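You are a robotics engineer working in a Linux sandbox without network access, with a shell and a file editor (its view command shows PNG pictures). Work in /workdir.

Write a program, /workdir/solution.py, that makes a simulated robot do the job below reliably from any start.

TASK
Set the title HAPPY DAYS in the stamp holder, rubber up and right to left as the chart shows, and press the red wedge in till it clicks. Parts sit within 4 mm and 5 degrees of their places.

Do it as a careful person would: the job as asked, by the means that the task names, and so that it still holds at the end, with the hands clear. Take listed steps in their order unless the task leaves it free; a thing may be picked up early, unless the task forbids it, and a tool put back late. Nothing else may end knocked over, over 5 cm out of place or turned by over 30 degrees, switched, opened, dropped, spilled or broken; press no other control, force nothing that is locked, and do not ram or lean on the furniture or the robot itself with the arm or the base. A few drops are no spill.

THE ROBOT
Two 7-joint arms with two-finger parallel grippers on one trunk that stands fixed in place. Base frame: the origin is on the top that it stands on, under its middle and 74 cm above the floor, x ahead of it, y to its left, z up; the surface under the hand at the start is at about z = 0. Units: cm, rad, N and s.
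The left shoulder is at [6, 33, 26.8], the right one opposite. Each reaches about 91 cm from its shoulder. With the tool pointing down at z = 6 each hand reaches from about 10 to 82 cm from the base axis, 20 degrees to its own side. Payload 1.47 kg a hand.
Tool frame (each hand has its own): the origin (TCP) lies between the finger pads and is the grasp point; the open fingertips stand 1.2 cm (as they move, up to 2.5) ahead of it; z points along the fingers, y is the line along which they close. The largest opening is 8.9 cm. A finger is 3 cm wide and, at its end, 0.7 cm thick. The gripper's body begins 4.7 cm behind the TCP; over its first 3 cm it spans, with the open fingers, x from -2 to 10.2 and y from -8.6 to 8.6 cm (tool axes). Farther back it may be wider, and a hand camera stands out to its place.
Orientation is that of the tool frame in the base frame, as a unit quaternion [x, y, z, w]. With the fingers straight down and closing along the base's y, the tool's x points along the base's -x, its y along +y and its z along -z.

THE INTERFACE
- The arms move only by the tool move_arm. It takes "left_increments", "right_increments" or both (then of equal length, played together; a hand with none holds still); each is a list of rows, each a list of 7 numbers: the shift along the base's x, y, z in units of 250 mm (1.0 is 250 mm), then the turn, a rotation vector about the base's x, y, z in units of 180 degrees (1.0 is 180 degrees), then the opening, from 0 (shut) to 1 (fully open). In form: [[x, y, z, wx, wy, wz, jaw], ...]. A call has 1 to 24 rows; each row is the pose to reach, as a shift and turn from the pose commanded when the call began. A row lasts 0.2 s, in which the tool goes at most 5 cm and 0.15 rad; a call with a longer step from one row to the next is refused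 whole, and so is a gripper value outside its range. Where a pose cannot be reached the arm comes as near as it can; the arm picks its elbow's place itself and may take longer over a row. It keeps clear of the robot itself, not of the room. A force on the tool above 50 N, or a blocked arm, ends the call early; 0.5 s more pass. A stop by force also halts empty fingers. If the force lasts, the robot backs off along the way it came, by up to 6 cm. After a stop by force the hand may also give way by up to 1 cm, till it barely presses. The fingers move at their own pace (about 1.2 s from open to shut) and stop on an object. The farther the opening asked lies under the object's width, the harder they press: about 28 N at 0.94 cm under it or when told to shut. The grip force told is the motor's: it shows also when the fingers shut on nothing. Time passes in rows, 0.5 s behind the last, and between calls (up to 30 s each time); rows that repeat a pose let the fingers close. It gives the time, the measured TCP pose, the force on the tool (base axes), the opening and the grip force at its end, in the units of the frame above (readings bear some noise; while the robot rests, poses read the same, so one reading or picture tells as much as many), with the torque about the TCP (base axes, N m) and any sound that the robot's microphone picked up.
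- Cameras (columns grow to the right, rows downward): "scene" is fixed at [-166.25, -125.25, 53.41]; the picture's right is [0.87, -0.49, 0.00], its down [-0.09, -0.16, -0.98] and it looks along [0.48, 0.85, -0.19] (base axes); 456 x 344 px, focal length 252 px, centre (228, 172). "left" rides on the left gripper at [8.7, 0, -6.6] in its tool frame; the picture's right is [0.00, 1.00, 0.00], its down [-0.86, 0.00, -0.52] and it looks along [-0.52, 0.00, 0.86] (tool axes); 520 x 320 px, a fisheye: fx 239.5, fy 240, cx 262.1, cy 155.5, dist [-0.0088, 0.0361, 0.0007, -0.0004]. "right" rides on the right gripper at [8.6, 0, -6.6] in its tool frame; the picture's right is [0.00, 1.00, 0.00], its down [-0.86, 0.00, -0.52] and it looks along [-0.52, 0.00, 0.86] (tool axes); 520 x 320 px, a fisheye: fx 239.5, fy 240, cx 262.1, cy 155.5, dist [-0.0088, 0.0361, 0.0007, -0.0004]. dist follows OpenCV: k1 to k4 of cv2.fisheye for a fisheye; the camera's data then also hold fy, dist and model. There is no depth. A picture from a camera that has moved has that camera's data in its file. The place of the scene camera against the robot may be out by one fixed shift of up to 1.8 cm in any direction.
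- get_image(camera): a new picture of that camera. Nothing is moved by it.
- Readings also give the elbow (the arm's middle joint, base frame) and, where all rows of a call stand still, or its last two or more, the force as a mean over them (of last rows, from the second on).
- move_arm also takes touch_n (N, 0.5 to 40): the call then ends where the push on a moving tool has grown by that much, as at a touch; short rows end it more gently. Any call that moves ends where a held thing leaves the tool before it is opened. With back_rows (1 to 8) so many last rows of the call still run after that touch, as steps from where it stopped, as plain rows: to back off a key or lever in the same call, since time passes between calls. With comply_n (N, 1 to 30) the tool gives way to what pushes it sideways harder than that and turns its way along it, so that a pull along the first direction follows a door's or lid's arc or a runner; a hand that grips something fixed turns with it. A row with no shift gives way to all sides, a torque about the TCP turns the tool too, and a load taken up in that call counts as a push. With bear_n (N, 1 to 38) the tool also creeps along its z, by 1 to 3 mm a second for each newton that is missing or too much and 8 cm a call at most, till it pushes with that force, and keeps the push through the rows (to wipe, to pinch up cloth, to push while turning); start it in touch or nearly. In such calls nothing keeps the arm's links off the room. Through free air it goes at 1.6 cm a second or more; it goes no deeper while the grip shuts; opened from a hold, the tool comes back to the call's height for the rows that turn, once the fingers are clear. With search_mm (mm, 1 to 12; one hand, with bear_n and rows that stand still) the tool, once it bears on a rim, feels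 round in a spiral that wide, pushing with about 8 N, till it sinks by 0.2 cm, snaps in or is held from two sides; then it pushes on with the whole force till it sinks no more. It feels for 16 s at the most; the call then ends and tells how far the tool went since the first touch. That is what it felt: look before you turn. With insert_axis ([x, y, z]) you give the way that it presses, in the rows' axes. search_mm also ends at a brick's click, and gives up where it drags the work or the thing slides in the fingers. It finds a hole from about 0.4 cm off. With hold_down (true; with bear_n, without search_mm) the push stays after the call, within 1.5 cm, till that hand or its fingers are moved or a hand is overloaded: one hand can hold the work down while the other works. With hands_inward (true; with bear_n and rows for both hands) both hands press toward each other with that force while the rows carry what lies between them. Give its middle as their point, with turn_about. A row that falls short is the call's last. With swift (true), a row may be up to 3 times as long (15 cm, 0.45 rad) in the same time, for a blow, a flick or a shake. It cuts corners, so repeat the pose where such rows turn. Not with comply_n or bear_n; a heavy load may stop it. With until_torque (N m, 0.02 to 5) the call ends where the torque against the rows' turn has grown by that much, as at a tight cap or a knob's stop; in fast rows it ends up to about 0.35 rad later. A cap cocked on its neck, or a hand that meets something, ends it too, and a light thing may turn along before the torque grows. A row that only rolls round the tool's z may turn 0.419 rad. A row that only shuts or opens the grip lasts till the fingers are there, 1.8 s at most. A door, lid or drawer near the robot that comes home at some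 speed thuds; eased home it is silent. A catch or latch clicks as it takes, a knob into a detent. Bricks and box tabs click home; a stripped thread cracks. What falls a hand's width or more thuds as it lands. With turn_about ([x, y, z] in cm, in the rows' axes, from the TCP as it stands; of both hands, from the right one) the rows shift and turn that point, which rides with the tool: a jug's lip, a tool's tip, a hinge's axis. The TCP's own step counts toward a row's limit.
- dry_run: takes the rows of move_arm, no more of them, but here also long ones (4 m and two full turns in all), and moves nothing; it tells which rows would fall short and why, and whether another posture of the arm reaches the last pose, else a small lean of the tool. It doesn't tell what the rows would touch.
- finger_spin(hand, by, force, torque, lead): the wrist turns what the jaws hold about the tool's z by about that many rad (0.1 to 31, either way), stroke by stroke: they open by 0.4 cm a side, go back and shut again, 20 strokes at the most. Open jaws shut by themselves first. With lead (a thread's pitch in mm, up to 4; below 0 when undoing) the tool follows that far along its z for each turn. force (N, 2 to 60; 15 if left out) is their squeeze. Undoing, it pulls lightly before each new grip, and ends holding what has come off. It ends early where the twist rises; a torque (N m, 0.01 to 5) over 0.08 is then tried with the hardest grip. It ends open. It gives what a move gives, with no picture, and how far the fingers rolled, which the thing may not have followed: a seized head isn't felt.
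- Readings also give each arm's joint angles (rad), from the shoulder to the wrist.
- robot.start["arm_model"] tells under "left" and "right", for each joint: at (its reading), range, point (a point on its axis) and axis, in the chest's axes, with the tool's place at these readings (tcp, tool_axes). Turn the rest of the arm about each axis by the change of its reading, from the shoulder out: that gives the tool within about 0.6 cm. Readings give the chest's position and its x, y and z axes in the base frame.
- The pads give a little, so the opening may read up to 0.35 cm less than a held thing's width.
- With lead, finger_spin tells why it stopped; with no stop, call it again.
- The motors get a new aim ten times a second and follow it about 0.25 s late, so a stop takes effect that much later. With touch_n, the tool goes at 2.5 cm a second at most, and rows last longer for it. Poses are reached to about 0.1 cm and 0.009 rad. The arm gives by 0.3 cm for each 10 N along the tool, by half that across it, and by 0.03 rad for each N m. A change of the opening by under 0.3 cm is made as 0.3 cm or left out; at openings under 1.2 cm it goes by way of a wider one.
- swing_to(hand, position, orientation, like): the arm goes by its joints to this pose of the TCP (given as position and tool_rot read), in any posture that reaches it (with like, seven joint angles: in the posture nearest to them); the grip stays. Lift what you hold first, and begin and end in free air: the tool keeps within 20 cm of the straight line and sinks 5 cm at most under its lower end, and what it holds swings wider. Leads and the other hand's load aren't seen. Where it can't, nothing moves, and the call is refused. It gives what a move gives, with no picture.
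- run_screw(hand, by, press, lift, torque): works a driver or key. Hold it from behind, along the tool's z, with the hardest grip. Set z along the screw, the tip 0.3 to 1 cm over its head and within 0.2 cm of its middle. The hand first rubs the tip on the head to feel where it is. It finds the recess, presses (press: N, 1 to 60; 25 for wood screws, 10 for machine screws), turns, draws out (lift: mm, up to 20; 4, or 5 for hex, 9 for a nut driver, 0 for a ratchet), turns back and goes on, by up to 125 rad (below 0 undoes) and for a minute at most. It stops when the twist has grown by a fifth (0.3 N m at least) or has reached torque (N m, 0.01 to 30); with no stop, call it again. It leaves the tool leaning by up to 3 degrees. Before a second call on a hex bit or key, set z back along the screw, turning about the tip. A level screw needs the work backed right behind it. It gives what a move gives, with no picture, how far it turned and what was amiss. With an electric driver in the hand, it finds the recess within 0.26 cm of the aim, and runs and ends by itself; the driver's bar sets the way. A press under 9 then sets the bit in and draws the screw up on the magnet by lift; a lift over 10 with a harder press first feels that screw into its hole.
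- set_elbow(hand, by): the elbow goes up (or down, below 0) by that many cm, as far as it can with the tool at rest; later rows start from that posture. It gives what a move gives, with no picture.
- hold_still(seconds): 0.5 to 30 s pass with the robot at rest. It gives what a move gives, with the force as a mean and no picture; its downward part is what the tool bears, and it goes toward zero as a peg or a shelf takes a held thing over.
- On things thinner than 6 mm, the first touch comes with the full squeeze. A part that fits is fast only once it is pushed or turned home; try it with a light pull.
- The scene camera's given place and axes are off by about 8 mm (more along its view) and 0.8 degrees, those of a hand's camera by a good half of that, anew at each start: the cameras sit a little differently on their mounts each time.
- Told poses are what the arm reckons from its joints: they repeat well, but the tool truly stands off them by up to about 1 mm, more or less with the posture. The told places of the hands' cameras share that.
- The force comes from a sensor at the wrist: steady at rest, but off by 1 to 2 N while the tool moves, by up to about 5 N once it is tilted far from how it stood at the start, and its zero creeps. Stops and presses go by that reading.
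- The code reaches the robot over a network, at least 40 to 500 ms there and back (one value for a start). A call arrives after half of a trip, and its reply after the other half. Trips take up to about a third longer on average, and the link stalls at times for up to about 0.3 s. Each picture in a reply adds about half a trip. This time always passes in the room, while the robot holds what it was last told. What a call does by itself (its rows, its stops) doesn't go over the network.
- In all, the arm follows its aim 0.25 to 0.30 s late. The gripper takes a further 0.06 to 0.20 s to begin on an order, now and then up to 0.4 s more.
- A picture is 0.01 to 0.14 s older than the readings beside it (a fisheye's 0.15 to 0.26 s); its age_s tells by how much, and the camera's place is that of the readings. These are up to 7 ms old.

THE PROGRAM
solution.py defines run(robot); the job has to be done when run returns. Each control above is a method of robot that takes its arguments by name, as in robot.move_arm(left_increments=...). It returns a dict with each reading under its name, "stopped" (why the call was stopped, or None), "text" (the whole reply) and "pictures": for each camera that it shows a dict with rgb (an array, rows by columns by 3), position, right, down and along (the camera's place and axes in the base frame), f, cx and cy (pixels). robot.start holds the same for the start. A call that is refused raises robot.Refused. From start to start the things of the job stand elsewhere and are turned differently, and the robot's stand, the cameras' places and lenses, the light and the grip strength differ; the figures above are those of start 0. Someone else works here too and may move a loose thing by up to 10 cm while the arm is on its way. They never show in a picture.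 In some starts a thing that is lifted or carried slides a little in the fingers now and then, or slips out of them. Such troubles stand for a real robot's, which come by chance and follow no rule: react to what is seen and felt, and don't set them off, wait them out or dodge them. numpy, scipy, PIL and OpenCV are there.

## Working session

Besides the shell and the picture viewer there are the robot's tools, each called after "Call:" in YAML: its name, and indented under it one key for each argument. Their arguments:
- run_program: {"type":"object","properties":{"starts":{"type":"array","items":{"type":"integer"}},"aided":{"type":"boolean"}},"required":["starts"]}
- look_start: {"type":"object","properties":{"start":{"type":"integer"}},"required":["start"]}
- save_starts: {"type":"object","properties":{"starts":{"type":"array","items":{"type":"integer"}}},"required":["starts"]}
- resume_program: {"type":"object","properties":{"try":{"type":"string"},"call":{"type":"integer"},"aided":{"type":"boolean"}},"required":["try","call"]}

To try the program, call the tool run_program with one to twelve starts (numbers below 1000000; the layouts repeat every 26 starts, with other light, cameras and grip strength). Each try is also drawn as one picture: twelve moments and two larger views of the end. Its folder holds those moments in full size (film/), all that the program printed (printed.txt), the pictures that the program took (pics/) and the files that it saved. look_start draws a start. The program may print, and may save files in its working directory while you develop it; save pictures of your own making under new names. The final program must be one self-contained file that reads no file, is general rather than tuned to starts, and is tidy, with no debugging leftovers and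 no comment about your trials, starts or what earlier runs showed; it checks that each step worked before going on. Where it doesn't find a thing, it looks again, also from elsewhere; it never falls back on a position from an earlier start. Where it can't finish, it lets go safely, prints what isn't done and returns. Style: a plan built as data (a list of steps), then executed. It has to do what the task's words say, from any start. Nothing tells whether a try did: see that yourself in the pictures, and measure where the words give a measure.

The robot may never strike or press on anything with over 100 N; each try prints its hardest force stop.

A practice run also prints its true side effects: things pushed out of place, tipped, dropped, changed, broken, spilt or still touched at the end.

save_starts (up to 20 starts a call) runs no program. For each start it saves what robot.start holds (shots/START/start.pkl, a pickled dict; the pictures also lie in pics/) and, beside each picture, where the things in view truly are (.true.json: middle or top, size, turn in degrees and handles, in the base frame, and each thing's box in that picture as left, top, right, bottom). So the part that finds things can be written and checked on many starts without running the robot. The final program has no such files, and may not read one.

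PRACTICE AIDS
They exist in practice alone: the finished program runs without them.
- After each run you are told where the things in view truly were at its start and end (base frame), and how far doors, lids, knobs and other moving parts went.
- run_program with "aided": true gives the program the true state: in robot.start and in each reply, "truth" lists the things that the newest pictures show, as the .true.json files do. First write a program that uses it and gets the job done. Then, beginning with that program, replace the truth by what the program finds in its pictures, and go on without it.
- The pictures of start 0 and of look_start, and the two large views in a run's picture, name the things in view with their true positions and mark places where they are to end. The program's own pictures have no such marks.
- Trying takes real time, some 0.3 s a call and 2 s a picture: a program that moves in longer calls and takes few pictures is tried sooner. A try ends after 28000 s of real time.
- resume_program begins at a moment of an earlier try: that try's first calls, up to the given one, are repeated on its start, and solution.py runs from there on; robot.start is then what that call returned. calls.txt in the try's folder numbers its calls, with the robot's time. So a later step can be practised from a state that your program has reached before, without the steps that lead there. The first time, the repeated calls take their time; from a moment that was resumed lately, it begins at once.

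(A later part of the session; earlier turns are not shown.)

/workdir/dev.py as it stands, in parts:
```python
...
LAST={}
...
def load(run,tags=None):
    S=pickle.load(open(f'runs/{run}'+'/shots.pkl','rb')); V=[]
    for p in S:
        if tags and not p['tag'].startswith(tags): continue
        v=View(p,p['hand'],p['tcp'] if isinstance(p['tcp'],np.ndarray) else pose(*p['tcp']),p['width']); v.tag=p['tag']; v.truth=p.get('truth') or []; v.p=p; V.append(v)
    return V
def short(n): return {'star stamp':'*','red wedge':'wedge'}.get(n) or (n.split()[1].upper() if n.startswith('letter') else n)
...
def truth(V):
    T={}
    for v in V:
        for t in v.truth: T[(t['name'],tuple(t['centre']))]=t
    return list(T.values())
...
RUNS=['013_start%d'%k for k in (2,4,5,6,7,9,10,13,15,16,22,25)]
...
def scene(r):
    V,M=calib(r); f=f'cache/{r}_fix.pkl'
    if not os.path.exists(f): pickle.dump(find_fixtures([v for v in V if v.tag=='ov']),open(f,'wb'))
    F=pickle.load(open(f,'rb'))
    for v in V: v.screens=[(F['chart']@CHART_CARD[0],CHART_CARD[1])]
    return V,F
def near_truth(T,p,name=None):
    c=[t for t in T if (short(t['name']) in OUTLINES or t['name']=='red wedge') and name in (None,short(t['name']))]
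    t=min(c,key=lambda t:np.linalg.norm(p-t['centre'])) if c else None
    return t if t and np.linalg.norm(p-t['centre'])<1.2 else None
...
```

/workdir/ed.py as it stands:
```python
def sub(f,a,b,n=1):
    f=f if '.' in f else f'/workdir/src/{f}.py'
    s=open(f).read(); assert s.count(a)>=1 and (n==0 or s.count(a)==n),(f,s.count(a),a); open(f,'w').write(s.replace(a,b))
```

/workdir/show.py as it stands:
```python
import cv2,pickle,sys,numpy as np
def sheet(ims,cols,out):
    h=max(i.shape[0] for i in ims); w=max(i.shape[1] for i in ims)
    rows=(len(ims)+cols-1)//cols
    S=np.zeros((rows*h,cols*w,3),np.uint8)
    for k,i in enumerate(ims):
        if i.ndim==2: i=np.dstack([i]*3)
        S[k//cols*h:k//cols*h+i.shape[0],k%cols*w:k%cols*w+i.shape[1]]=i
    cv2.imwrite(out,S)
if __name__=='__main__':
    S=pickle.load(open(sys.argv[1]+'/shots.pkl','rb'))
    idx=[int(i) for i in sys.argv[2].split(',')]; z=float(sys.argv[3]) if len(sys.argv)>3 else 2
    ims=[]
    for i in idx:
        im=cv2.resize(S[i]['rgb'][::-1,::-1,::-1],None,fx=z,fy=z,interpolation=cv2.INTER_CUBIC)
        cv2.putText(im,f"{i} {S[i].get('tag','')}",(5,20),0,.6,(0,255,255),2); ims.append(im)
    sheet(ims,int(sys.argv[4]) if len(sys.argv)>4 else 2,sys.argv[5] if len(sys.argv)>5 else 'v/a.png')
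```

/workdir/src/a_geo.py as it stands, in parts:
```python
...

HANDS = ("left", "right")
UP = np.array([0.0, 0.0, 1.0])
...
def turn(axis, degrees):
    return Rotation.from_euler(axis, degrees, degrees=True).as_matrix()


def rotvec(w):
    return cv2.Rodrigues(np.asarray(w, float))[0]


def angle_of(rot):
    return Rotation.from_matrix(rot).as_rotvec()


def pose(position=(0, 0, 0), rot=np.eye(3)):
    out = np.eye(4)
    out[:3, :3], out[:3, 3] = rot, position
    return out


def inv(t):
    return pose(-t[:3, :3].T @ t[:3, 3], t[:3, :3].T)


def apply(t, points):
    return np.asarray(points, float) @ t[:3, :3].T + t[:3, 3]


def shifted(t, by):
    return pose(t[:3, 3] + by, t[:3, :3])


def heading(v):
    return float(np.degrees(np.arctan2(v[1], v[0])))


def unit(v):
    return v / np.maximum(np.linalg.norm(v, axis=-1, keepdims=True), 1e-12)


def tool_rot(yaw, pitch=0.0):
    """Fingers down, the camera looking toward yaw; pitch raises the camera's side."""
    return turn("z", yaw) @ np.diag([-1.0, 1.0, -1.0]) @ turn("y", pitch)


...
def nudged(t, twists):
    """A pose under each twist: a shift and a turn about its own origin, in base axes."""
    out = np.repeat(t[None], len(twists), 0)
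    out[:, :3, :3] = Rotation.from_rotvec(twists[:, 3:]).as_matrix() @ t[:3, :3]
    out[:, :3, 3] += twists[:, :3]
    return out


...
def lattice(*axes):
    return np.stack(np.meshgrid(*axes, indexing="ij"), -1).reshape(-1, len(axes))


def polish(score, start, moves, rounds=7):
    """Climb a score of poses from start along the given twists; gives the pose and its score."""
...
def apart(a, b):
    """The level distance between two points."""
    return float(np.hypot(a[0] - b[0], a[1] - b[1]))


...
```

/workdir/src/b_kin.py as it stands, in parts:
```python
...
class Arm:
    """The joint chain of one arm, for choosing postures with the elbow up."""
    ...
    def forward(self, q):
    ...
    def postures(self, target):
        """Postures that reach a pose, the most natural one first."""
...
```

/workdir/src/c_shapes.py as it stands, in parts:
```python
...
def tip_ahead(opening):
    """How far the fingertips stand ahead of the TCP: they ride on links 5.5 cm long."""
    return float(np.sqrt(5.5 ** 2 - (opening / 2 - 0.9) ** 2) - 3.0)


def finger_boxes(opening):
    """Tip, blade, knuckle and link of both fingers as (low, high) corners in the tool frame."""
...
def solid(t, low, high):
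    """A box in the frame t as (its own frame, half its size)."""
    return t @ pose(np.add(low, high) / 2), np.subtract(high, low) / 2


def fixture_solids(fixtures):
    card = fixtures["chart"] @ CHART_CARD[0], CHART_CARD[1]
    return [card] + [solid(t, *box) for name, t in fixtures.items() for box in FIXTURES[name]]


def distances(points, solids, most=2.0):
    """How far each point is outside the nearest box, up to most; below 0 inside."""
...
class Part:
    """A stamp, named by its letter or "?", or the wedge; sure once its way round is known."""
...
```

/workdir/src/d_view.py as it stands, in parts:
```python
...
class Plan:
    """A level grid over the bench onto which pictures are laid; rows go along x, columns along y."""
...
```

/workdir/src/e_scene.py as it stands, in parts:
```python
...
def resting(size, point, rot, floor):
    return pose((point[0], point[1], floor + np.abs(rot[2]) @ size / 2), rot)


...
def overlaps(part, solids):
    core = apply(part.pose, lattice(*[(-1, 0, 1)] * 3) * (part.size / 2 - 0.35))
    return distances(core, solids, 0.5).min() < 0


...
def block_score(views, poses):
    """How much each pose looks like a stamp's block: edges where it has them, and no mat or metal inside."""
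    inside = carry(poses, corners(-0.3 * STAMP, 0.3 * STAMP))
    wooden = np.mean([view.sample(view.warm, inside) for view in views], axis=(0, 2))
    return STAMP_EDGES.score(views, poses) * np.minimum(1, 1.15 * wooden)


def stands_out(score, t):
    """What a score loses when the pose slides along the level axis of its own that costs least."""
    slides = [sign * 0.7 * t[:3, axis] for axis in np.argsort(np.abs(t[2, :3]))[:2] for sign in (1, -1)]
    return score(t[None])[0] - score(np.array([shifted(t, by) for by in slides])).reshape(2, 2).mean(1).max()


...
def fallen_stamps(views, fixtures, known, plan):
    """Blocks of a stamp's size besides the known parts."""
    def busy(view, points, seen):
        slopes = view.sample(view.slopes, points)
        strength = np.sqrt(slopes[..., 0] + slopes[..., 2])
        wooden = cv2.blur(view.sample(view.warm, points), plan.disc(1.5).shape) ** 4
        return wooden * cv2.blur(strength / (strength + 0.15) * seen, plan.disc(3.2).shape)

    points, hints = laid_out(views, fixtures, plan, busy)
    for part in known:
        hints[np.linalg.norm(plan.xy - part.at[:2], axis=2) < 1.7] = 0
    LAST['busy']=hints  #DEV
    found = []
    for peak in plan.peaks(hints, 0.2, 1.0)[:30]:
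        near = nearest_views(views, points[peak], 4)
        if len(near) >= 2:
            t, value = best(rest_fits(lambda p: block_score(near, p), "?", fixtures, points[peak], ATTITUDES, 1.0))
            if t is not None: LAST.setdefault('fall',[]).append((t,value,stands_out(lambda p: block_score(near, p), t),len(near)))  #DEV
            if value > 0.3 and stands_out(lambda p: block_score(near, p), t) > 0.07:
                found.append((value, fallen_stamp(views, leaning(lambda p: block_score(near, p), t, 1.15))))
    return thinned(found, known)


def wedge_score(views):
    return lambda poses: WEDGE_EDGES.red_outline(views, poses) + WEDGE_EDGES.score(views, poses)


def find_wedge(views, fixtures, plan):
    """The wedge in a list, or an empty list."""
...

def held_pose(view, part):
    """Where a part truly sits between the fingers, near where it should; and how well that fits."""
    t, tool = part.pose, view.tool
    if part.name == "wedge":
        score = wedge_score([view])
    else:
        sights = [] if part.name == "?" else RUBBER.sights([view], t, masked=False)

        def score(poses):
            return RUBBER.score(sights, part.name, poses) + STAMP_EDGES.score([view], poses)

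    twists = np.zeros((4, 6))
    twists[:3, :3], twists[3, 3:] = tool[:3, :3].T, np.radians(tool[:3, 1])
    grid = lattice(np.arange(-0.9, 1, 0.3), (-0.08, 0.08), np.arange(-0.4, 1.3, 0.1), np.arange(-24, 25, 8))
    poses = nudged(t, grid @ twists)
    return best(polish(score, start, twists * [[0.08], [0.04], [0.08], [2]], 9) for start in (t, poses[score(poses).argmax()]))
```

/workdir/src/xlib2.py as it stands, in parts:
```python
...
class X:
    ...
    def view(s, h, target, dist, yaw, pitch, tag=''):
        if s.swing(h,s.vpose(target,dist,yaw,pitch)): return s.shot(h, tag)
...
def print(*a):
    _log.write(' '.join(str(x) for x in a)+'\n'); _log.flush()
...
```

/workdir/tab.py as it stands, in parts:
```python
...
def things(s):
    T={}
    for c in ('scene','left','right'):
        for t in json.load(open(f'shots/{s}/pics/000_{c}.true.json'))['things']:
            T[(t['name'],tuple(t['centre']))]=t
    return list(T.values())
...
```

```bash
cd /workdir && df -h . | tail -1; ls runs/013_start7/pics | head -5; ls runs/013_start7/pics | wc -l; python3 - <<'E'
s=open('src/e_scene.py').read()
s=s[:s.index('def held_pose')]+'''def held_pose(view, part):
    """Where a part sits between the fingers, given that it can only have sunk and swivelled there."""
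    t = part.pose
    if part.name == "wedge":
        score = wedge_score([view])
    else:
        sights = RUBBER.sights([view], t, masked=False)

        def score(poses):
            return RUBBER.score(sights, part.name, poses) + 0.7 * STAMP_EDGES.score([view], poses)

    across = view.tool[:3, 1]
    twists = np.array([(*-UP, 0, 0, 0), (*across, 0, 0, 0), (0, 0, 0, *np.radians(across))])
    poses = nudged(t, lattice(np.arange(-0.6, 1.3, 0.08), (-0.1, 0, 0.1), np.arange(-30, 31, 5)) @ twists)
    near, far = (polish(score, start, twists * [[0.06], [0.04], [2]]) for start in (t, poses[score(poses).argmax()]))
    t, value = far if far[1] > near[1] + 0.1 else near
    return shifted(t, across * (across @ (part.at - t[:3, 3]))), value
'''
open('src/e_scene.py','w').write(s)
E
cat > src/f_plan.py <<'E'


# ---------------------------------------------------------------- planning

BASE_RADIUS, MAST_RADIUS = 7.8, 7.0
ENTRY_GAP = 0.6
HOVER = 4.0


def skin(low, high, step):
    points = lattice(*[np.linspace(a, b, int(np.ceil((b - a) / step)) + 1) for a, b in zip(low, high)])
    return points[(np.isclose(points, low) | np.isclose(points, high)).any(1)]


@lru_cache(maxsize=None)
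def hand_points(opening):
    """Points on the hand and wrist in the tool frame, and the room that each of them needs."""
    wide = min(opening / 2 + 5.6, 8.6)
    groups = [(skin(*box, step), need) for box, (step, need)
              in zip(finger_boxes(opening), 2 * [(0.38, 0.12), (0.7, 0.2), (1.0, 0.3), (1.3, 0.4)])]
    groups += [(skin(*box, 1.3), 0.6) for box in (((-1.2, -wide, -11), (1.2, wide, -5.5)),
                                                  ((6.0, -2.5, -9), (10.2, 2.5, -4.7)),
                                                  ((3.0, -2.5, -14), (10.0, 2.5, -9)))]
    ring = np.array([turn("z", angle)[:, 0] for angle in range(0, 360, 20)])
    groups += [(ring * (4.2 if back < 15 else 5.0) - back * UP, 0.6) for back in np.arange(7.7, 32, 2.0)]
    return np.vstack([points for points, _ in groups]), np.concatenate([np.full(len(p), need) for p, need in groups])


@dataclass
class Move:
    """One hand takes a part at pick and sets it down so that it has the pose goal."""

    hand: str
    part: Part
    pick: np.ndarray
    width: float
    opening: float
    goal: np.ndarray = None

    @property
    def place(self):
        return self.goal @ inv(self.part.pose) @ self.pick


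def slot_pose(holder, index):
    """Where the part with this number belongs, counted from the holder's right end."""
    if index < len(TITLE):
        return holder @ pose((CHANNEL_HALF[0] - STAMP[0] * (index + 0.5), 0, FLOOR_Z - MAT_Z + STAMP[2] / 2))
    return holder @ pose((-STAMP[0] * index / 2, 0, FLOOR_Z - MAT_Z + WEDGE[2] / 2))


def entry_pose(holder, index):
    """Where it is lowered: a stamp goes in clear of its neighbour and is then slid home."""
    return slot_pose(holder, index) @ pose((-ENTRY_GAP if index < len(TITLE) else 0, 0, 0))


def row_grasps(part):
    """Grips from above that leave the face toward the neighbour in the row free: (cost, pick, width, opening)."""
    width, depth = part.size[1], 1.35 if part.name == "wedge" else 1.45
    tcp = (part.size[0] / 2 - 0.2 - PAD_HALF, 0, part.size[2] / 2 - depth + tip_ahead(width))
    return [(cost, part.pose @ pose(tcp, tool_rot(yaw)), width, width + spare)
            for yaw in (0, 180) for cost, spare in ((0.0, 1.2), (0.8, 0.7))]


def any_grasps(part):
    """Grips across either level axis of a part, at many leans and offsets: (cost, pick, width, opening)."""
    *level, vertical = np.argsort(np.abs(part.pose[2, :3]))
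    down = -part.pose[:3, vertical] * np.sign(part.pose[2, vertical])
    top = part.at - down * part.size[vertical] / 2
    for axis, sign in itertools.product(level, (1, -1)):
        across, width = sign * part.pose[:3, axis], part.size[axis]
        square = np.array([np.cross(across, down), across, down]).T
        face = apply(part.pose, lattice(*[[0] if k == axis else np.arange(0.05, size, 0.1) - size / 2
                                          for k, size in enumerate(part.size)]))
        for pitch, offset, depth in itertools.product((0, 12, -12, -22, -28, 25, 40, 55, 66), np.arange(-1.5, 1.6, 0.5), (1.5, 1.1, 0.7)):
            rot = square @ turn("y", pitch)
            pick = pose(top + square @ (offset, 0, depth) - tip_ahead(width) * rot[:, 2], rot)
            on_pad = apply(inv(pick), face)
            area = 0.01 * ((np.abs(on_pad[:, 0]) < PAD_HALF) & (on_pad[:, 2] < tip_ahead(width))).sum()
            if area > 0.9:
                cost = abs(pitch) / 60 + abs(offset) / 5 + max(0.0, 2.6 - area) + 3 * abs(across[2])
                yield from ((cost + extra, pick, width, width + spare) for extra, spare in ((0.0, 1.2), (0.8, 0.7)))


def view_pose(target, distance, yaw, pitch):
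    """The tool pose from which its camera looks straight at a point."""
    rot = tool_rot(yaw, pitch)
    return pose(np.asarray(target) - rot @ (distance * CAMERA_ALONG + CAMERA_AT), rot)


class Bench:
    """What is known of the bench, and which poses of the hands are safe on it."""

    def __init__(self, arms):
        self.arms, self.fixtures = arms, None
        self.parts, self.row, self.barred = [], [], []
        self.columns = [(arm.shoulder[:2], BASE_RADIUS) for arm in arms.values()] + [(np.zeros(2), MAST_RADIUS)]

    def solids(self, *without):
        """Everything to keep off; before the first look, a slab as high as anything on the bench."""
        if self.fixtures is None:
            return [solid(np.eye(4), (0, -99, -9), (99, 99, 14.5))]
        around = [solid(np.eye(4), (-99, -99, -9), (99, 99, 0)), solid(self.fixtures["board"], (-99, 25.5, -9), (99, 99, 99))]
        loose = [(part.pose, part.size / 2) for part in self.parts + self.row if part not in without]
        return around + fixture_solids(self.fixtures) + loose

    def room(self, tool, opening, solids, load=()):
        """The spare room in cm around a hand, and around points of a load given in its frame."""
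        points, need = hand_points(round(float(opening), 1))
        points, need = apply(tool, np.vstack([points, *load])), np.r_[need, np.zeros(len(load))]
        off_columns = min(np.hypot(*(points[:, :2] - at).T).min() - radius for at, radius in self.columns)
        return min((distances(points, solids) - need).min(), off_columns)

    def posture(self, hand, tool):
        """Joint angles for a tool pose that keep the forearm's end off the robot and the bench, or None."""
        for q in self.arms[hand].postures(tool):
            wrist = self.arms[hand].forward(q)[1][5]
            if wrist[2] > 8.5 and all(apart(wrist, at) > radius + 4.5 or wrist[2] > 42 for at, radius in self.columns):
                return q
        return None

    def strain(self, hand, tool):
        """A cost for working cramped or stretched."""
        reach = apart(tool[:3, 3] - 24 * tool[:3, 2], self.arms[hand].shoulder)
        return max(0.0, (22 - reach) / 10, (reach - 63) / 10)

    def workable(self, hand, tool):
        if any(hand == other and apart(tool[:3, 3], t[:3, 3]) < 2 and np.linalg.norm(angle_of(tool[:3, :3] @ t[:3, :3].T)) < 0.08
               for other, t in self.barred):
            return False
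        return all(self.posture(hand, shifted(tool, up * UP)) is not None for up in (0, HOVER))

    def fits(self, tool, opening, solids):
        return min(self.room(tool, opening, solids), self.room(shifted(tool, HOVER * UP), opening, solids))

    def plan(self, part, grasps, goals, active):
        """The safest move that takes a part by one of the grasps to one of the goals, or None."""
        if not goals:
            return None
        solids, options = self.solids(part), []
        for cost, pick, width, opening in grasps:
            place = Move(None, part, pick, width, opening, goals[0]).place
            if place[2, 2] < -0.25 and self.room(place, opening, [solid(np.eye(4), (-99, -99, -9), (99, 99, MAT_Z))]) > 0:
                room = self.room(pick, opening, solids)
                options += [(cost + 4 * max(0.0, 0.35 - room) + self.strain(hand, pick) + 0.3 * (hand != active),
                             Move(hand, part, pick, width, opening)) for hand in HANDS if room > 0]
        for _, move in sorted(options, key=lambda option: option[0]):
            if self.fits(move.pick, move.opening, solids) > 0 and self.workable(move.hand, move.pick) and self.aim(move, goals):
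                return move
        return None

    def aim(self, move, goals):
        """Give a move the first of the goals at which its hand has room."""
        solids = self.solids(move.part)
        for move.goal in goals:
            if self.fits(move.place, move.opening, solids) > 0 and self.workable(move.hand, move.place):
                return True
        return False

    def spots(self, part, rot):
        """Poses for a part at free places on the mat, the nearest first."""
        board = self.fixtures["board"]
        places = apply(board, lattice(np.arange(-38, 39, 2), np.arange(-12.5, 8, 2), [0.6]))
        others = [box for box in self.solids(part) if box[0][2, 3] > MAT_Z]
        free = (distances(places, others, 9.0) > 4.4) & (distances(places, fixture_solids(self.fixtures)[:1], 9.0) > 8.5)
        places = [place for place in places[free] if all(apart(place, at) > 23 for at, _ in self.columns)]
        chosen = []
        for place in sorted(places, key=lambda place: apart(place, part.at)):
            if all(apart(place, other) > 3.5 for other in chosen):
                chosen.append(place)
        return [resting(part.size, place, turn("z", yaw) @ rot, MAT_Z)
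                for place in chosen[:12] for yaw in sorted(range(-150, 181, 30), key=abs)]

    def to_row(self, part, active):
        """The move that puts a part next in the row, if it can be taken for that as it stands."""
        if not (part.upright and part.sure):
            return None
        return self.plan(part, row_grasps(part), [entry_pose(self.fixtures["holder"], len(self.row))], active)

    def to_spot(self, part, active):
        """The move to a free place that leaves a part upright, or else as near to it as can be."""
        grasps = list(any_grasps(part))
        sides = [sign * axis for axis in np.eye(3)[:2] for sign in (1, -1)]
        for side in [UP] + sorted(sides, key=lambda side: -part.pose[2, :3] @ side) + [-UP]:
            now = part.pose[:3, :3] @ side
            if now[2] > -0.7 and (side is UP or not part.upright):
                tip = unit(np.cross(now, UP)) * np.arccos(np.clip(now[2], -1, 1))
                move = self.plan(part, grasps, self.spots(part, rotvec(tip) @ part.pose[:3, :3]), active)
                if move:
                    return move
        return None

    def in_the_way(self):
        """Loose parts in the holder's channel, or so near it that the fingers would meet them."""
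        lane = solid(self.fixtures["holder"], (-12, -2.8, 1.2), (12, 2.8, 9))
        return [part for part in self.parts if distances(apply(part.pose, skin(-part.size / 2, part.size / 2, 0.6)), [lane]).min() < 0]

    def viewpoint(self, target, distance, yaw, active):
        """A hand and a tool pose for looking at a point, toward yaw as nearly as can be; or None."""
        solids = self.solids()
        hands = sorted(HANDS, key=lambda hand: hand != active)
        choices = itertools.product(hands, (0, 20, -20, 40, -40, 65, -65, 90, -90), (-14, -4, 8, 20))
        for hand, off, pitch in sorted(choices, key=lambda c: 50 * (c[0] != active) + abs(c[1]) + 1.5 * c[2]):
            tool = view_pose(target, distance, yaw + off, pitch)
            if self.room(tool, OPEN, solids) > 1.0 and self.workable(hand, tool):
                return hand, tool
        return None
E
sed -i 's/^HANDS = ("left", "right")/TITLE = "HAPPY*DAYS"\nHANDS = ("left", "right")/' src/a_geo.py
cat tab.py | head -20
cat >> dev.py <<'E'
def arms():
    st=pickle.load(open('shots/0/start.pkl','rb'))
    return {h:Arm(st['arm_model'][h],pose(st['chest position'],np.array(st['chest axes']).T)) for h in HANDS}
def layout(k,end=1):
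    T={}
    for f in glob.glob(f'shots/{k}/**/*.true.json',recursive=True):
        d=json.load(open(f)); d=d if isinstance(d,list) else d.get('things') or list(d.values())[0]
        for t in d: T[(t['name'],tuple(t['centre']))]=t
    return bench_of(list(T.values()),end)
def bench_of(T,end=1):
    b=Bench(arms()); off={'green project board':(0,0),'stamp holder':(-6.5,0),'stamp chart':(11.5,0),'wedge stand':(3,26.5)}
    c=[np.array(t['centre'][:2])-off[t['name']] for t in T if t['name'] in off][0]
    b.fixtures={n.split()[-1]:pose((*(c+o),1.4),turn('z',-90)) for n,o in off.items()}
    for t in T:
        n=short(t['name'])
        if n in OUTLINES or n=='wedge':
            R=turn('z',t['yaw']); z=np.mean(t['foot_top_z'])
            if t['tilt']>45:
                h=t['foot_top_z'][1]-t['foot_top_z'][0]
                R=R@(turn('x',90) if h>2.1 else turn('y',90))
                if R[0,2]*end>0: R=turn('z',180)@R
            b.parts.append(Part(n,pose((*t['centre'][:2],z),R)))
    return b
E
python3 - <<'E'
from dev import *
a=arms()['left']; q=next(a.postures(pose((30,10,6),tool_rot(0)))); print(q,a.forward(q)[1],a.range)
for r in RUNS:
    V,F=scene(r); V=[v for v in V if v.tag=='ov']; LAST.clear()
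    for t in truth(V):
        if t.get('tilt',0)>45:
            c=np.array(t['centre']); L=fallen_stamps(V,F,[],Plan(c-2,c+2,.25)); print(r[4:],t['centre'],t['yaw'],[(round(heading(p.pose[:3,2])),round(heading(p.pose[:3,0])),round(heading(p.pose[:3,1]))) for p in L],round(LAST['fall'][0][2],2),end='; ')
E
```

```text
/dev/vda        252G  1.9G   80G   3% /
000_left.json
000_left.png
000_right.json
000_right.png
000_scene.json
36
import json,glob,sys
def things(s):
    T={}
    for c in ('scene','left','right'):
        for t in json.load(open(f'shots/{s}/pics/000_{c}.true.json'))['things']:
            T[(t['name'],tuple(t['centre']))]=t
    return list(T.values())
if __name__=='__main__':
  for s in range(26):
    T=things(s)
    print(s, '; '.join(f"{t['name'].replace('letter ','').replace(' stamp','').replace('green project ','')} {t['centre'][0]},{t['centre'][1]},{t['centre'][2]} {t.get('yaw')}"+(f" T{t['tilt']}" if t.get('tilt') else '') for t in T))
[ 0.76 -0.12  0.    2.73 -0.    0.52 -2.38] [[ 6.   32.99 26.78]
 [ 6.   32.99 26.78]
 [ 3.55 35.33 55.89]
 [ 7.33 31.72 56.49]
 [24.51 15.26 30.68]
 [24.51 15.26 30.68]
 [30.   10.   20.98]] [[-3.05  3.05]
 [-2.02  2.06]
 [-3.05  3.05]
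 [-0.05  3.16]
 [-3.05  3.05]
 [-1.66  3.11]
 [-3.05  3.05]]
start4 [17.2, -29.1, 0.9] 115.0 [] 0.05; start5 [16.5, 28.6, 0.9] -2.0 [(176, -4, -94)] 0.19; start6 [16.0, -29.5, 0.9] 168.0 [(169, 169, -101)] 0.07; start7 [15.8, 10.7, 0.9] 59.0 [(169, -11, -101)] 0.08; start7 [17.9, -31.9, 1.2] 100.0 [(-170, 100, 10)] 0.08; start9 [17.3, -18.7, 1.2] 109.0 [(-163, 107, 17)] 0.19; start10 [11.5, -22.2, 0.9] 60.0 [(81, 81, 171)] 0.08; start13 [17.0, -25.8, 0.9] -85.0 [(138, 138, -132)] 0.11; start15 [17.1, 2.3, 1.2] -61.0 [(-151, 119, 29)] 0.21; start16 [16.8, -29.0, 0.9] 170.0 [(171, 171, -99)] 0.15; start22 [11.7, -20.2, 1.2] -87.0 [(179, 89, -1)] 0.19; 
```

```bash
cd /workdir && python3 - <<'E'
from ed import sub
sub('dev.py','''    T={}
    for f in glob.glob(f'shots/{k}/**/*.true.json',recursive=True):
        d=json.load(open(f)); d=d if isinstance(d,list) else d.get('things') or list(d.values())[0]
        for t in d: T[(t['name'],tuple(t['centre']))]=t
    return bench_of(list(T.values()),end)''','''    import tab
    return bench_of(tab.things(k),end)''')
E
cat > t11.py <<'E'
from dev import *
G=[];B=[];ims=[]
for r in RUNS:
    VV,F=scene(r); V=[v for v in VV if v.tag=='ov']; LAST.clear()
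    P=[Part(*a) for a in pickle.load(open(f'cache/{r}_up.pkl','rb'))]; T=truth(V); plan=Plan((2,-60),(60,60),.25)
    W=find_wedge([v for v in VV if v.tag=='wedge'][:2],F,plan)
    L=fallen_stamps(V,F,P+W,plan)
    LT=[t for t in T if t.get('tilt',0)>45]
    pickle.dump((F,[(p.name,p.pose) for p in P+W+[p for p in L if near_truth(LT,p.at)]]),open(f'cache/{r}_all.pkl','wb'))
    print(r[4:],len(LT),len(L),end=' ')
    for k,(t,val,b,n) in enumerate(LAST['fall']):
        q=near_truth(LT,t[:3,3])
        if q: print('| %.2f %.2f'%(val,b),end=' ')
        elif all(np.linalg.norm(t[:3,3]-p.at)>1.45 for p in P+W): B.append((round(float(b),2),round(val,2),r[4:],apply(inv(F['board']),t[:3,3]).round(0).tolist()))
    print()
for b in sorted(B)[-6:]+sorted([b for b in B if b[1]>.3])[-4:]: print(b)
E
python3 t11.py
```

```text
start2 0 0 
start4 1 2 | 0.42 0.16 
start5 1 3 | 0.47 0.19 
start6 1 1 | 0.48 0.19 
start7 2 2 | 0.34 0.09 | 0.43 0.17 | 0.42 0.16 
start9 1 2 | 0.45 0.19 
start10 1 1 | 0.41 0.17 
start13 1 1 | 0.43 0.15 
start15 1 1 | 0.48 0.21 
start16 1 1 | 0.41 0.15 
start22 1 2 | 0.52 0.22 | 0.50 0.22 
start25 0 1 
(0.11, 0.29, 'start15', [-19.0, -19.0, 2.0])
(0.12, 0.36, 'start22', [-27.0, 3.0, 2.0])
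(0.12, 0.36, 'start4', [-26.0, 2.0, 2.0])
(0.12, 0.36, 'start9', [-27.0, 2.0, 2.0])
(0.13, 0.37, 'start25', [-27.0, 2.0, 2.0])
(0.13, 0.37, 'start5', [-26.0, 2.0, 2.0])
(0.12, 0.36, 'start4', [-26.0, 2.0, 2.0])
(0.12, 0.36, 'start9', [-27.0, 2.0, 2.0])
(0.13, 0.37, 'start25', [-27.0, 2.0, 2.0])
(0.13, 0.37, 'start5', [-26.0, 2.0, 2.0])
```

```bash
cd /workdir && python3 - <<'E'
from ed import sub
sub('e_scene','lattice(*[(-1, 0, 1)] * 3) * (part.size / 2 - 0.35)','lattice(*[np.linspace(-1, 1, 6)] * 3) * (part.size / 2 - 0.22)')
sub('e_scene','value > 0.3 and stands_out(lambda p: block_score(near, p), t) > 0.07','value > 0.32 and stands_out(lambda p: block_score(near, p), t) > 0.1')
sub('f_plan','''        self.columns = [(arm.shoulder[:2], BASE_RADIUS) for arm in arms.values()] + [(np.zeros(2), MAST_RADIUS)]
''','''        self.columns = [(arm.shoulder[:2], BASE_RADIUS) for arm in arms.values()] + [(np.zeros(2), MAST_RADIUS)]
        self.shoulders = [solid(pose(arm.shoulder, turn("z", PARKED[hand] + 100)), (0, -5, -6), (12, 5, 6)) for hand, arm in arms.items()]
''')
sub('f_plan','return around + fixture_solids','return around + self.shoulders + fixture_solids')
sub('f_plan','HOVER = 4.0\n','HOVER = 4.0\nPARKED = {"left": 100, "right": -165}\n')
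E
cat > t15.py <<'E'
from dev import *
ks=[int(a) for a in sys.argv[1:]] or range(26)
for k in ks:
    f=f'cache/013_start{k}_all.pkl'
    if os.path.exists(f):
        b=Bench(arms()); b.fixtures,P=pickle.load(open(f,'rb')); b.parts=[Part(*p) for p in P]
        need=list(TITLE)
        for p in b.parts:
            if p.name in need: need.remove(p.name)
        for p in b.parts:
            if p.name=='?': p.name=need.pop(0)
    else: b=layout(k)
    out=[]; act='right'; t0=time.time()
    for name in [*TITLE,'wedge']:
        for n in range(4):
            c=[p for p in b.parts if p.name==name]
            if not c: out.append(name+':none'); b.row.append(Part(name,slot_pose(b.fixtures['holder'],len(b.row)))); break
            m=next(filter(None,(b.to_row(p,act) for p in c)),None)
            if m:
                b.parts.remove(m.part); b.row.append(Part(name,slot_pose(b.fixtures['holder'],len(b.row)))); act=m.hand; out.append(act[0]+('!' if m.opening-m.width<1 else '')); break
            m=next(filter(None,(b.to_spot(p,act) for p in c)),None)
            if not m:
                out.append(f'FAIL {name} {c[0].at}'); b.parts.remove(c[0]); b.row.append(Part(name,slot_pose(b.fixtures['holder'],len(b.row)))); break
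            tilt=lambda T:np.degrees(np.arcsin(T[2,0]))
            out.append(f'({name}{m.hand[0]} w{m.width} p{tilt(m.pick):.0f}>{tilt(m.place):.0f} r{b.room(m.pick,m.opening,b.solids(m.part)):.2f} {m.goal[0,3]:.0f},{m.goal[1,3]:.0f})'); m.part.pose=m.goal; act=m.hand
    print(k,'%.0fs'%(time.time()-t0),' '.join(out),flush=True)
E
python3 t15.py
```

```text
0 5s r! l l r r r r r (Yr w2.4 p-12>-12 r1.40 27,-44) r (Sr w1.8 p-28>-28 r0.39 29,-38) (Sr w1.8 p0>0 r1.40 29,-38) (Sr w1.8 p0>0 r1.40 29,-38) (Sr w1.8 p0>0 r1.40 29,-38) r
1 0s r r r r r l l r l l l
2 5s r r r r r (*r w1.8 p0>0 r0.54 33,15) r r r (Yl w1.8 p-12>-12 r0.40 29,-39) (Yr w1.8 p0>0 r1.40 29,-39) (Yr w1.8 p0>0 r1.40 29,-39) (Yr w1.8 p0>0 r1.40 29,-39) l l
3 0s r r r r l l l r l l l
4 2s r r r r l (*l w1.8 p0>0 r1.04 35,25) l l l (Yl w2.4 p-12>-12 r0.33 27,-21) (Yl w2.4 p-22>68 r0.01 27,-21) l l l
5 2s r r r r l l l (Ar w2.4 p-12>-12 r0.33 25,19) (Ar w2.4 p-22>68 r0.48 33,25) r (Yl w1.8 p0>0 r0.92 28,-19) l l l
6 1s r l r r r r r r (Yl w2.4 p-12>-12 r0.33 29,-39) (Yr w2.4 p-22>68 r0.48 29,-39) r l l
7 6s r r r (Pr w2.4 p-0>0 r0.65 24,11) (Pr w2.4 p-22>68 r0.48 24,11) r r r r l l (Sl w1.8 p-12>-12 r0.46 28,-27) (Sl w1.8 p0>-0 r0.81 28,-27) (Sl w1.8 p-0>0 r1.21 28,-27) (Sl w1.8 p0>-0 r0.81 28,-27) l
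8 3s r l r (Pr w1.8 p0>0 r0.75 24,4) r r r r r (Yr w1.8 p-12>-12 r1.40 27,-44) r l l
9 3s r r r r l l l (Al w1.8 p-0>-0 r0.81 25,-15) (Al w1.8 p-22>68 r0.65 31,-35) r l l (wedgel w1.2 p0>0 r0.62 35,25) l
10 3s r l l r r r r r (Yr w1.8 p-22>-22 r1.15 30,-36) r (Sl w3.3 p-12>-12 r0.38 26,-20) (Sl w2.4 p-22>68 r0.48 26,-20) l (wedgel w1.2 p0>0 r0.68 33,32) l
11 1s r r r r l l l (Ar w1.8 p0>0 r0.35 24,19) r l l l
12 1s l l r! r l r r (Ar w1.8 p0>0 r0.31 28,28) r l l l
13 3s r r r (Pr w2.4 p0>0 r0.39 28,-24) r r r r l (Yl w3.3 p-12>-12 r0.38 28,-24) (Yl w2.4 p-22>68 r0.48 30,-36) r l l
14 0s r l l r l l l r l l l
15 1s l r r r l l l (Al w1.8 p0>-0 r0.81 25,-8) (Al w1.8 p-22>68 r0.65 25,-8) l l l l
16 3s r r r r r r r r (Yl w2.4 p-12>-12 r0.33 30,-27) (Yl w2.4 p-22>68 r0.48 40,-41) r l (wedgel w1.2 p0>0 r0.48 44,25) l
17 3s r r r r l l l r r l! (wedgel w2.3 p-0>-0 r0.41 29,20) (wedgel w2.3 p-0>-0 r0.44 29,20) (wedgel w2.3 p-0>-0 r0.44 29,20) (wedgel w2.3 p-0>-0 r0.44 29,20)
18 4s r r r r r r r r (Yr w1.8 p-22>-22 r1.15 29,-38) (Yr w1.8 p0>0 r1.40 29,-38) (Yr w1.8 p0>0 r1.40 29,-38) (Yr w1.8 p0>0 r1.40 29,-38) l l
19 0s r l l l l l l r r r l
20 0s r r r r l l l r r r l
21 2s r r r (Pr w1.8 p-0>-0 r0.47 24,11) (Pr w1.8 p-22>68 r0.65 24,11) r l l l (Ar w2.4 p-22>68 r0.48 24,9) r r l l
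22 2s r r r r! l l l l l (Sl w3.3 p0>0 r0.57 19,-13) (Sl w1.8 p-22>68 r0.65 19,-13) l (wedgel w1.2 p0>0 r0.58 39,37) l
23 0s r A:none r r l l l A:none l l l
24 1s l l r r r l l (Ar w1.8 p0>0 r0.72 28,28) r l l l
25 0s r r r r l l l l l l l
```

```bash
cd /workdir && python3 - <<'E'
from ed import sub
sub('f_plan','''        self.shoulders = [solid(pose(arm.shoulder, turn("z", PARKED[hand] + 100)), (0, -5, -6), (12, 5, 6)) for hand, arm in arms.items()]
''','''        self.shoulder = {hand: solid(pose(arm.shoulder, turn("z", PARKED[hand] + 100)), (0, -5, -6), (12, 5, 6))
                         for hand, arm in arms.items()}
''')
sub('f_plan','return around + self.shoulders + fixture_solids','return around + fixture_solids')
sub('f_plan','''            return False
        return all(self.posture''','''            return False
        if self.fits(tool, OPEN, [self.shoulder[other_hand(hand)]], False) < 0:
            return False
        return all(self.posture''')
sub('f_plan','''    def fits(self, tool, opening, solids):
        return min(self.room(tool, opening, solids), self.room(shifted(tool, HOVER * UP), opening, solids))
''','''    def fits(self, tool, opening, solids):
        return all(self.room(shifted(tool, up * UP), opening, solids) > 0 for up in (0, HOVER))
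''')
sub('f_plan','''        if self.fits(tool, OPEN, [self.shoulder[other_hand(hand)]], False) < 0:
            return False
        return all(self.posture(hand, shifted(tool, up * UP)) is not None for up in (0, HOVER))
''','''        return all(distances(apply(t, hand_points(OPEN)[0]), [self.shoulder[OTHER[hand]]]).min() > 0.6
                   and self.posture(hand, t) is not None for t in (tool, shifted(tool, HOVER * UP)))
''')
sub('a_geo','HANDS = ("left", "right")\n','HANDS = ("left", "right")\nOTHER = {"left": "right", "right": "left"}\n')
sub('f_plan','self.fits(move.pick, move.opening, solids) > 0','self.fits(move.pick, move.opening, solids)')
sub('f_plan','''            if self.fits(move.place, move.opening, solids) > 0 and self.workable(move.hand, move.place):
''','''            if self.fits(move.place, move.opening, solids) and self.workable(move.hand, move.place):
''')
sub('f_plan','''        for pitch, offset, depth in itertools.product((0, 12, -12, -22, -28, 25, 40, 55, 66), np.arange(-1.5, 1.6, 0.5), (1.5, 1.1, 0.7)):
            rot = square @ turn("y", pitch)
''','''        for pitch, offset, short in itertools.product(pitches, offsets, (0.0, 0.5)):
            rot = square @ turn("y", pitch)
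            depth = min(1.5, part.size[vertical] - 0.3 - PAD_HALF * abs(np.sin(np.radians(pitch)))) - short
''')
sub('f_plan','def any_grasps(part):','def any_grasps(part, pitches=(0, 12, -12, -22, -28, 25, 40, 55, 66), offsets=(0, 0.5, -0.5, 1, -1, 1.5, -1.5)):')
sub('f_plan','''        return [resting(part.size, place, turn("z", yaw) @ rot, MAT_Z)
                for place in chosen[:12] for yaw in sorted(range(-150, 181, 30), key=abs)]
''','''        poses = [resting(part.size, place, turn("z", yaw) @ rot, MAT_Z)
                 for place in chosen[:8] for yaw in sorted(range(-135, 181, 45), key=abs)]
        solids = self.solids(part)
        return [t for t in poses if self.handy(Part(part.name, t), solids)]

    def handy(self, part, solids):
        """Whether a part could be gripped with ease for the row or, if it lies, for standing it up."""
        grasps = row_grasps(part) if part.upright else any_grasps(part, (-22,), (0.5,))
        return any(pick[:3, 2] @ part.pose[:3, 2] < -0.3 and self.room(pick, opening, solids) > 0.15
                   and any(self.strain(hand, pick) == 0 and self.workable(hand, pick) for hand in HANDS)
                   for _, pick, width, opening in grasps if opening > width + 1)
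''')
sub('f_plan','''        for side in [UP] + sorted(sides, key=lambda side: -part.pose[2, :3] @ side) + [-UP]:''','''        for side in [UP] + sorted(sides, key=lambda side: -part.pose[2, :3] @ side):''')
sub('f_plan','apart(place, at) > 23','apart(place, at) > 25')
sub('f_plan','MAT_Z))]) > 0:','MAT_Z))]) > 0.1:')
E
python3 t15.py
```

```text
0 2s r! l l r r r r r (Yr w2.4 p-12>-12 r1.40 29,-44) r (Sr w1.8 p-28>-28 r0.39 29,-44) r r
1 0s r r r r r l l r l l l
2 2s r r r r r (*r w1.8 p0>0 r0.54 33,15) r r r (Yr w1.8 p-28>-28 r0.30 31,-27) r l l
3 0s r r r r l l l r l l l
4 3s r r r r l (*l w1.8 p0>0 r1.04 35,25) l l l (Yl w2.4 p-12>-12 r0.24 29,-19) (Yl w2.4 p-28>62 r0.24 29,-19) l l l
5 2s r r r r l l l (Ar w2.4 p-12>-12 r0.24 31,25) (Ar w2.4 p-22>68 r0.24 41,37) l (Yl w1.8 p0>0 r0.92 28,-19) l l l
6 3s r l r r r r r r (Yl w2.4 p-12>-12 r0.24 33,-27) (Yl w2.4 p-28>62 r0.24 41,-41) r l l
7 4s r r r (Pr w2.4 p-0>0 r0.75 24,11) (Pr w2.4 p-22>68 r0.24 24,11) r r r r l l (Sl w1.8 p-12>-12 r0.46 30,-27) (Sl w1.8 p-22>68 r0.75 30,-27) l l
8 3s r l r (Pr w1.8 p0>0 r0.75 34,6) r r r r r (Yr w1.8 p-12>-12 r1.40 29,-44) r l l
9 3s r r r r l l l (Al w1.8 p-0>-0 r0.81 25,-15) (Al w1.8 p-28>62 r0.55 25,-15) l l l (wedgel w1.2 p0>0 r0.62 35,25) l
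10 4s r l l r r r r r (Yr w1.8 p-22>-22 r1.15 32,-36) r (Sl w3.3 p-12>-12 r0.29 28,-20) (Sl w2.4 p-22>68 r0.24 28,-20) l (wedgel w1.2 p0>0 r0.68 33,32) l
11 1s r r r r l l l (Ar w1.8 p0>0 r0.35 28,21) r l l l
12 1s l l r! r l r r (Ar w1.8 p0>0 r0.31 30,28) r l l l
13 4s r r r (Pr w2.4 p0>0 r0.39 38,-28) r r r r l (Yl w3.3 p-12>-12 r0.29 30,-22) (Yl w2.4 p-28>62 r0.24 42,-32) r l l
14 1s r l l r l l l r (Yr w1.8 p-22>-22 r0.75 31,-41) r l l
15 2s l r r r l l l (Al w1.8 p0>-0 r0.81 25,-8) (Al w1.8 p-22>68 r0.75 25,-8) l l l l
16 8s r r r r r r r r (Yl w2.4 p-12>-12 r0.24 30,-27) (Yl w2.4 p-22>68 r0.24 38,-33) r l (wedgel w1.2 p0>0 r0.48 44,25) l
17 0s r r r r l l l r r l! (wedgel w2.3 p-28>62 r0.12 39,30) l
18 1s r r r r r r r r (Yr w1.8 p-22>-22 r1.15 31,-40) r l l
19 0s r l l l l l l r r r l
20 0s r r r r l l l r r r l
21 2s r r r (Pr w1.8 p-0>-0 r0.47 24,11) (Pr w1.8 p-22>68 r0.75 33,-29) r l l l (Ar w2.4 p-22>68 r0.24 24,9) r r l l
22 2s r r r r! l l l l l (Sl w3.3 p0>0 r0.57 23,-15) (Sl w1.8 p-22>68 r0.75 23,-15) l (wedgel w1.2 p0>0 r0.58 39,37) l
23 0s r A:none r r l l l A:none l l l
24 1s l l r r r l l (Ar w1.8 p0>0 r0.32 30,28) r l l l
25 0s r r r r l l l l l l l
```

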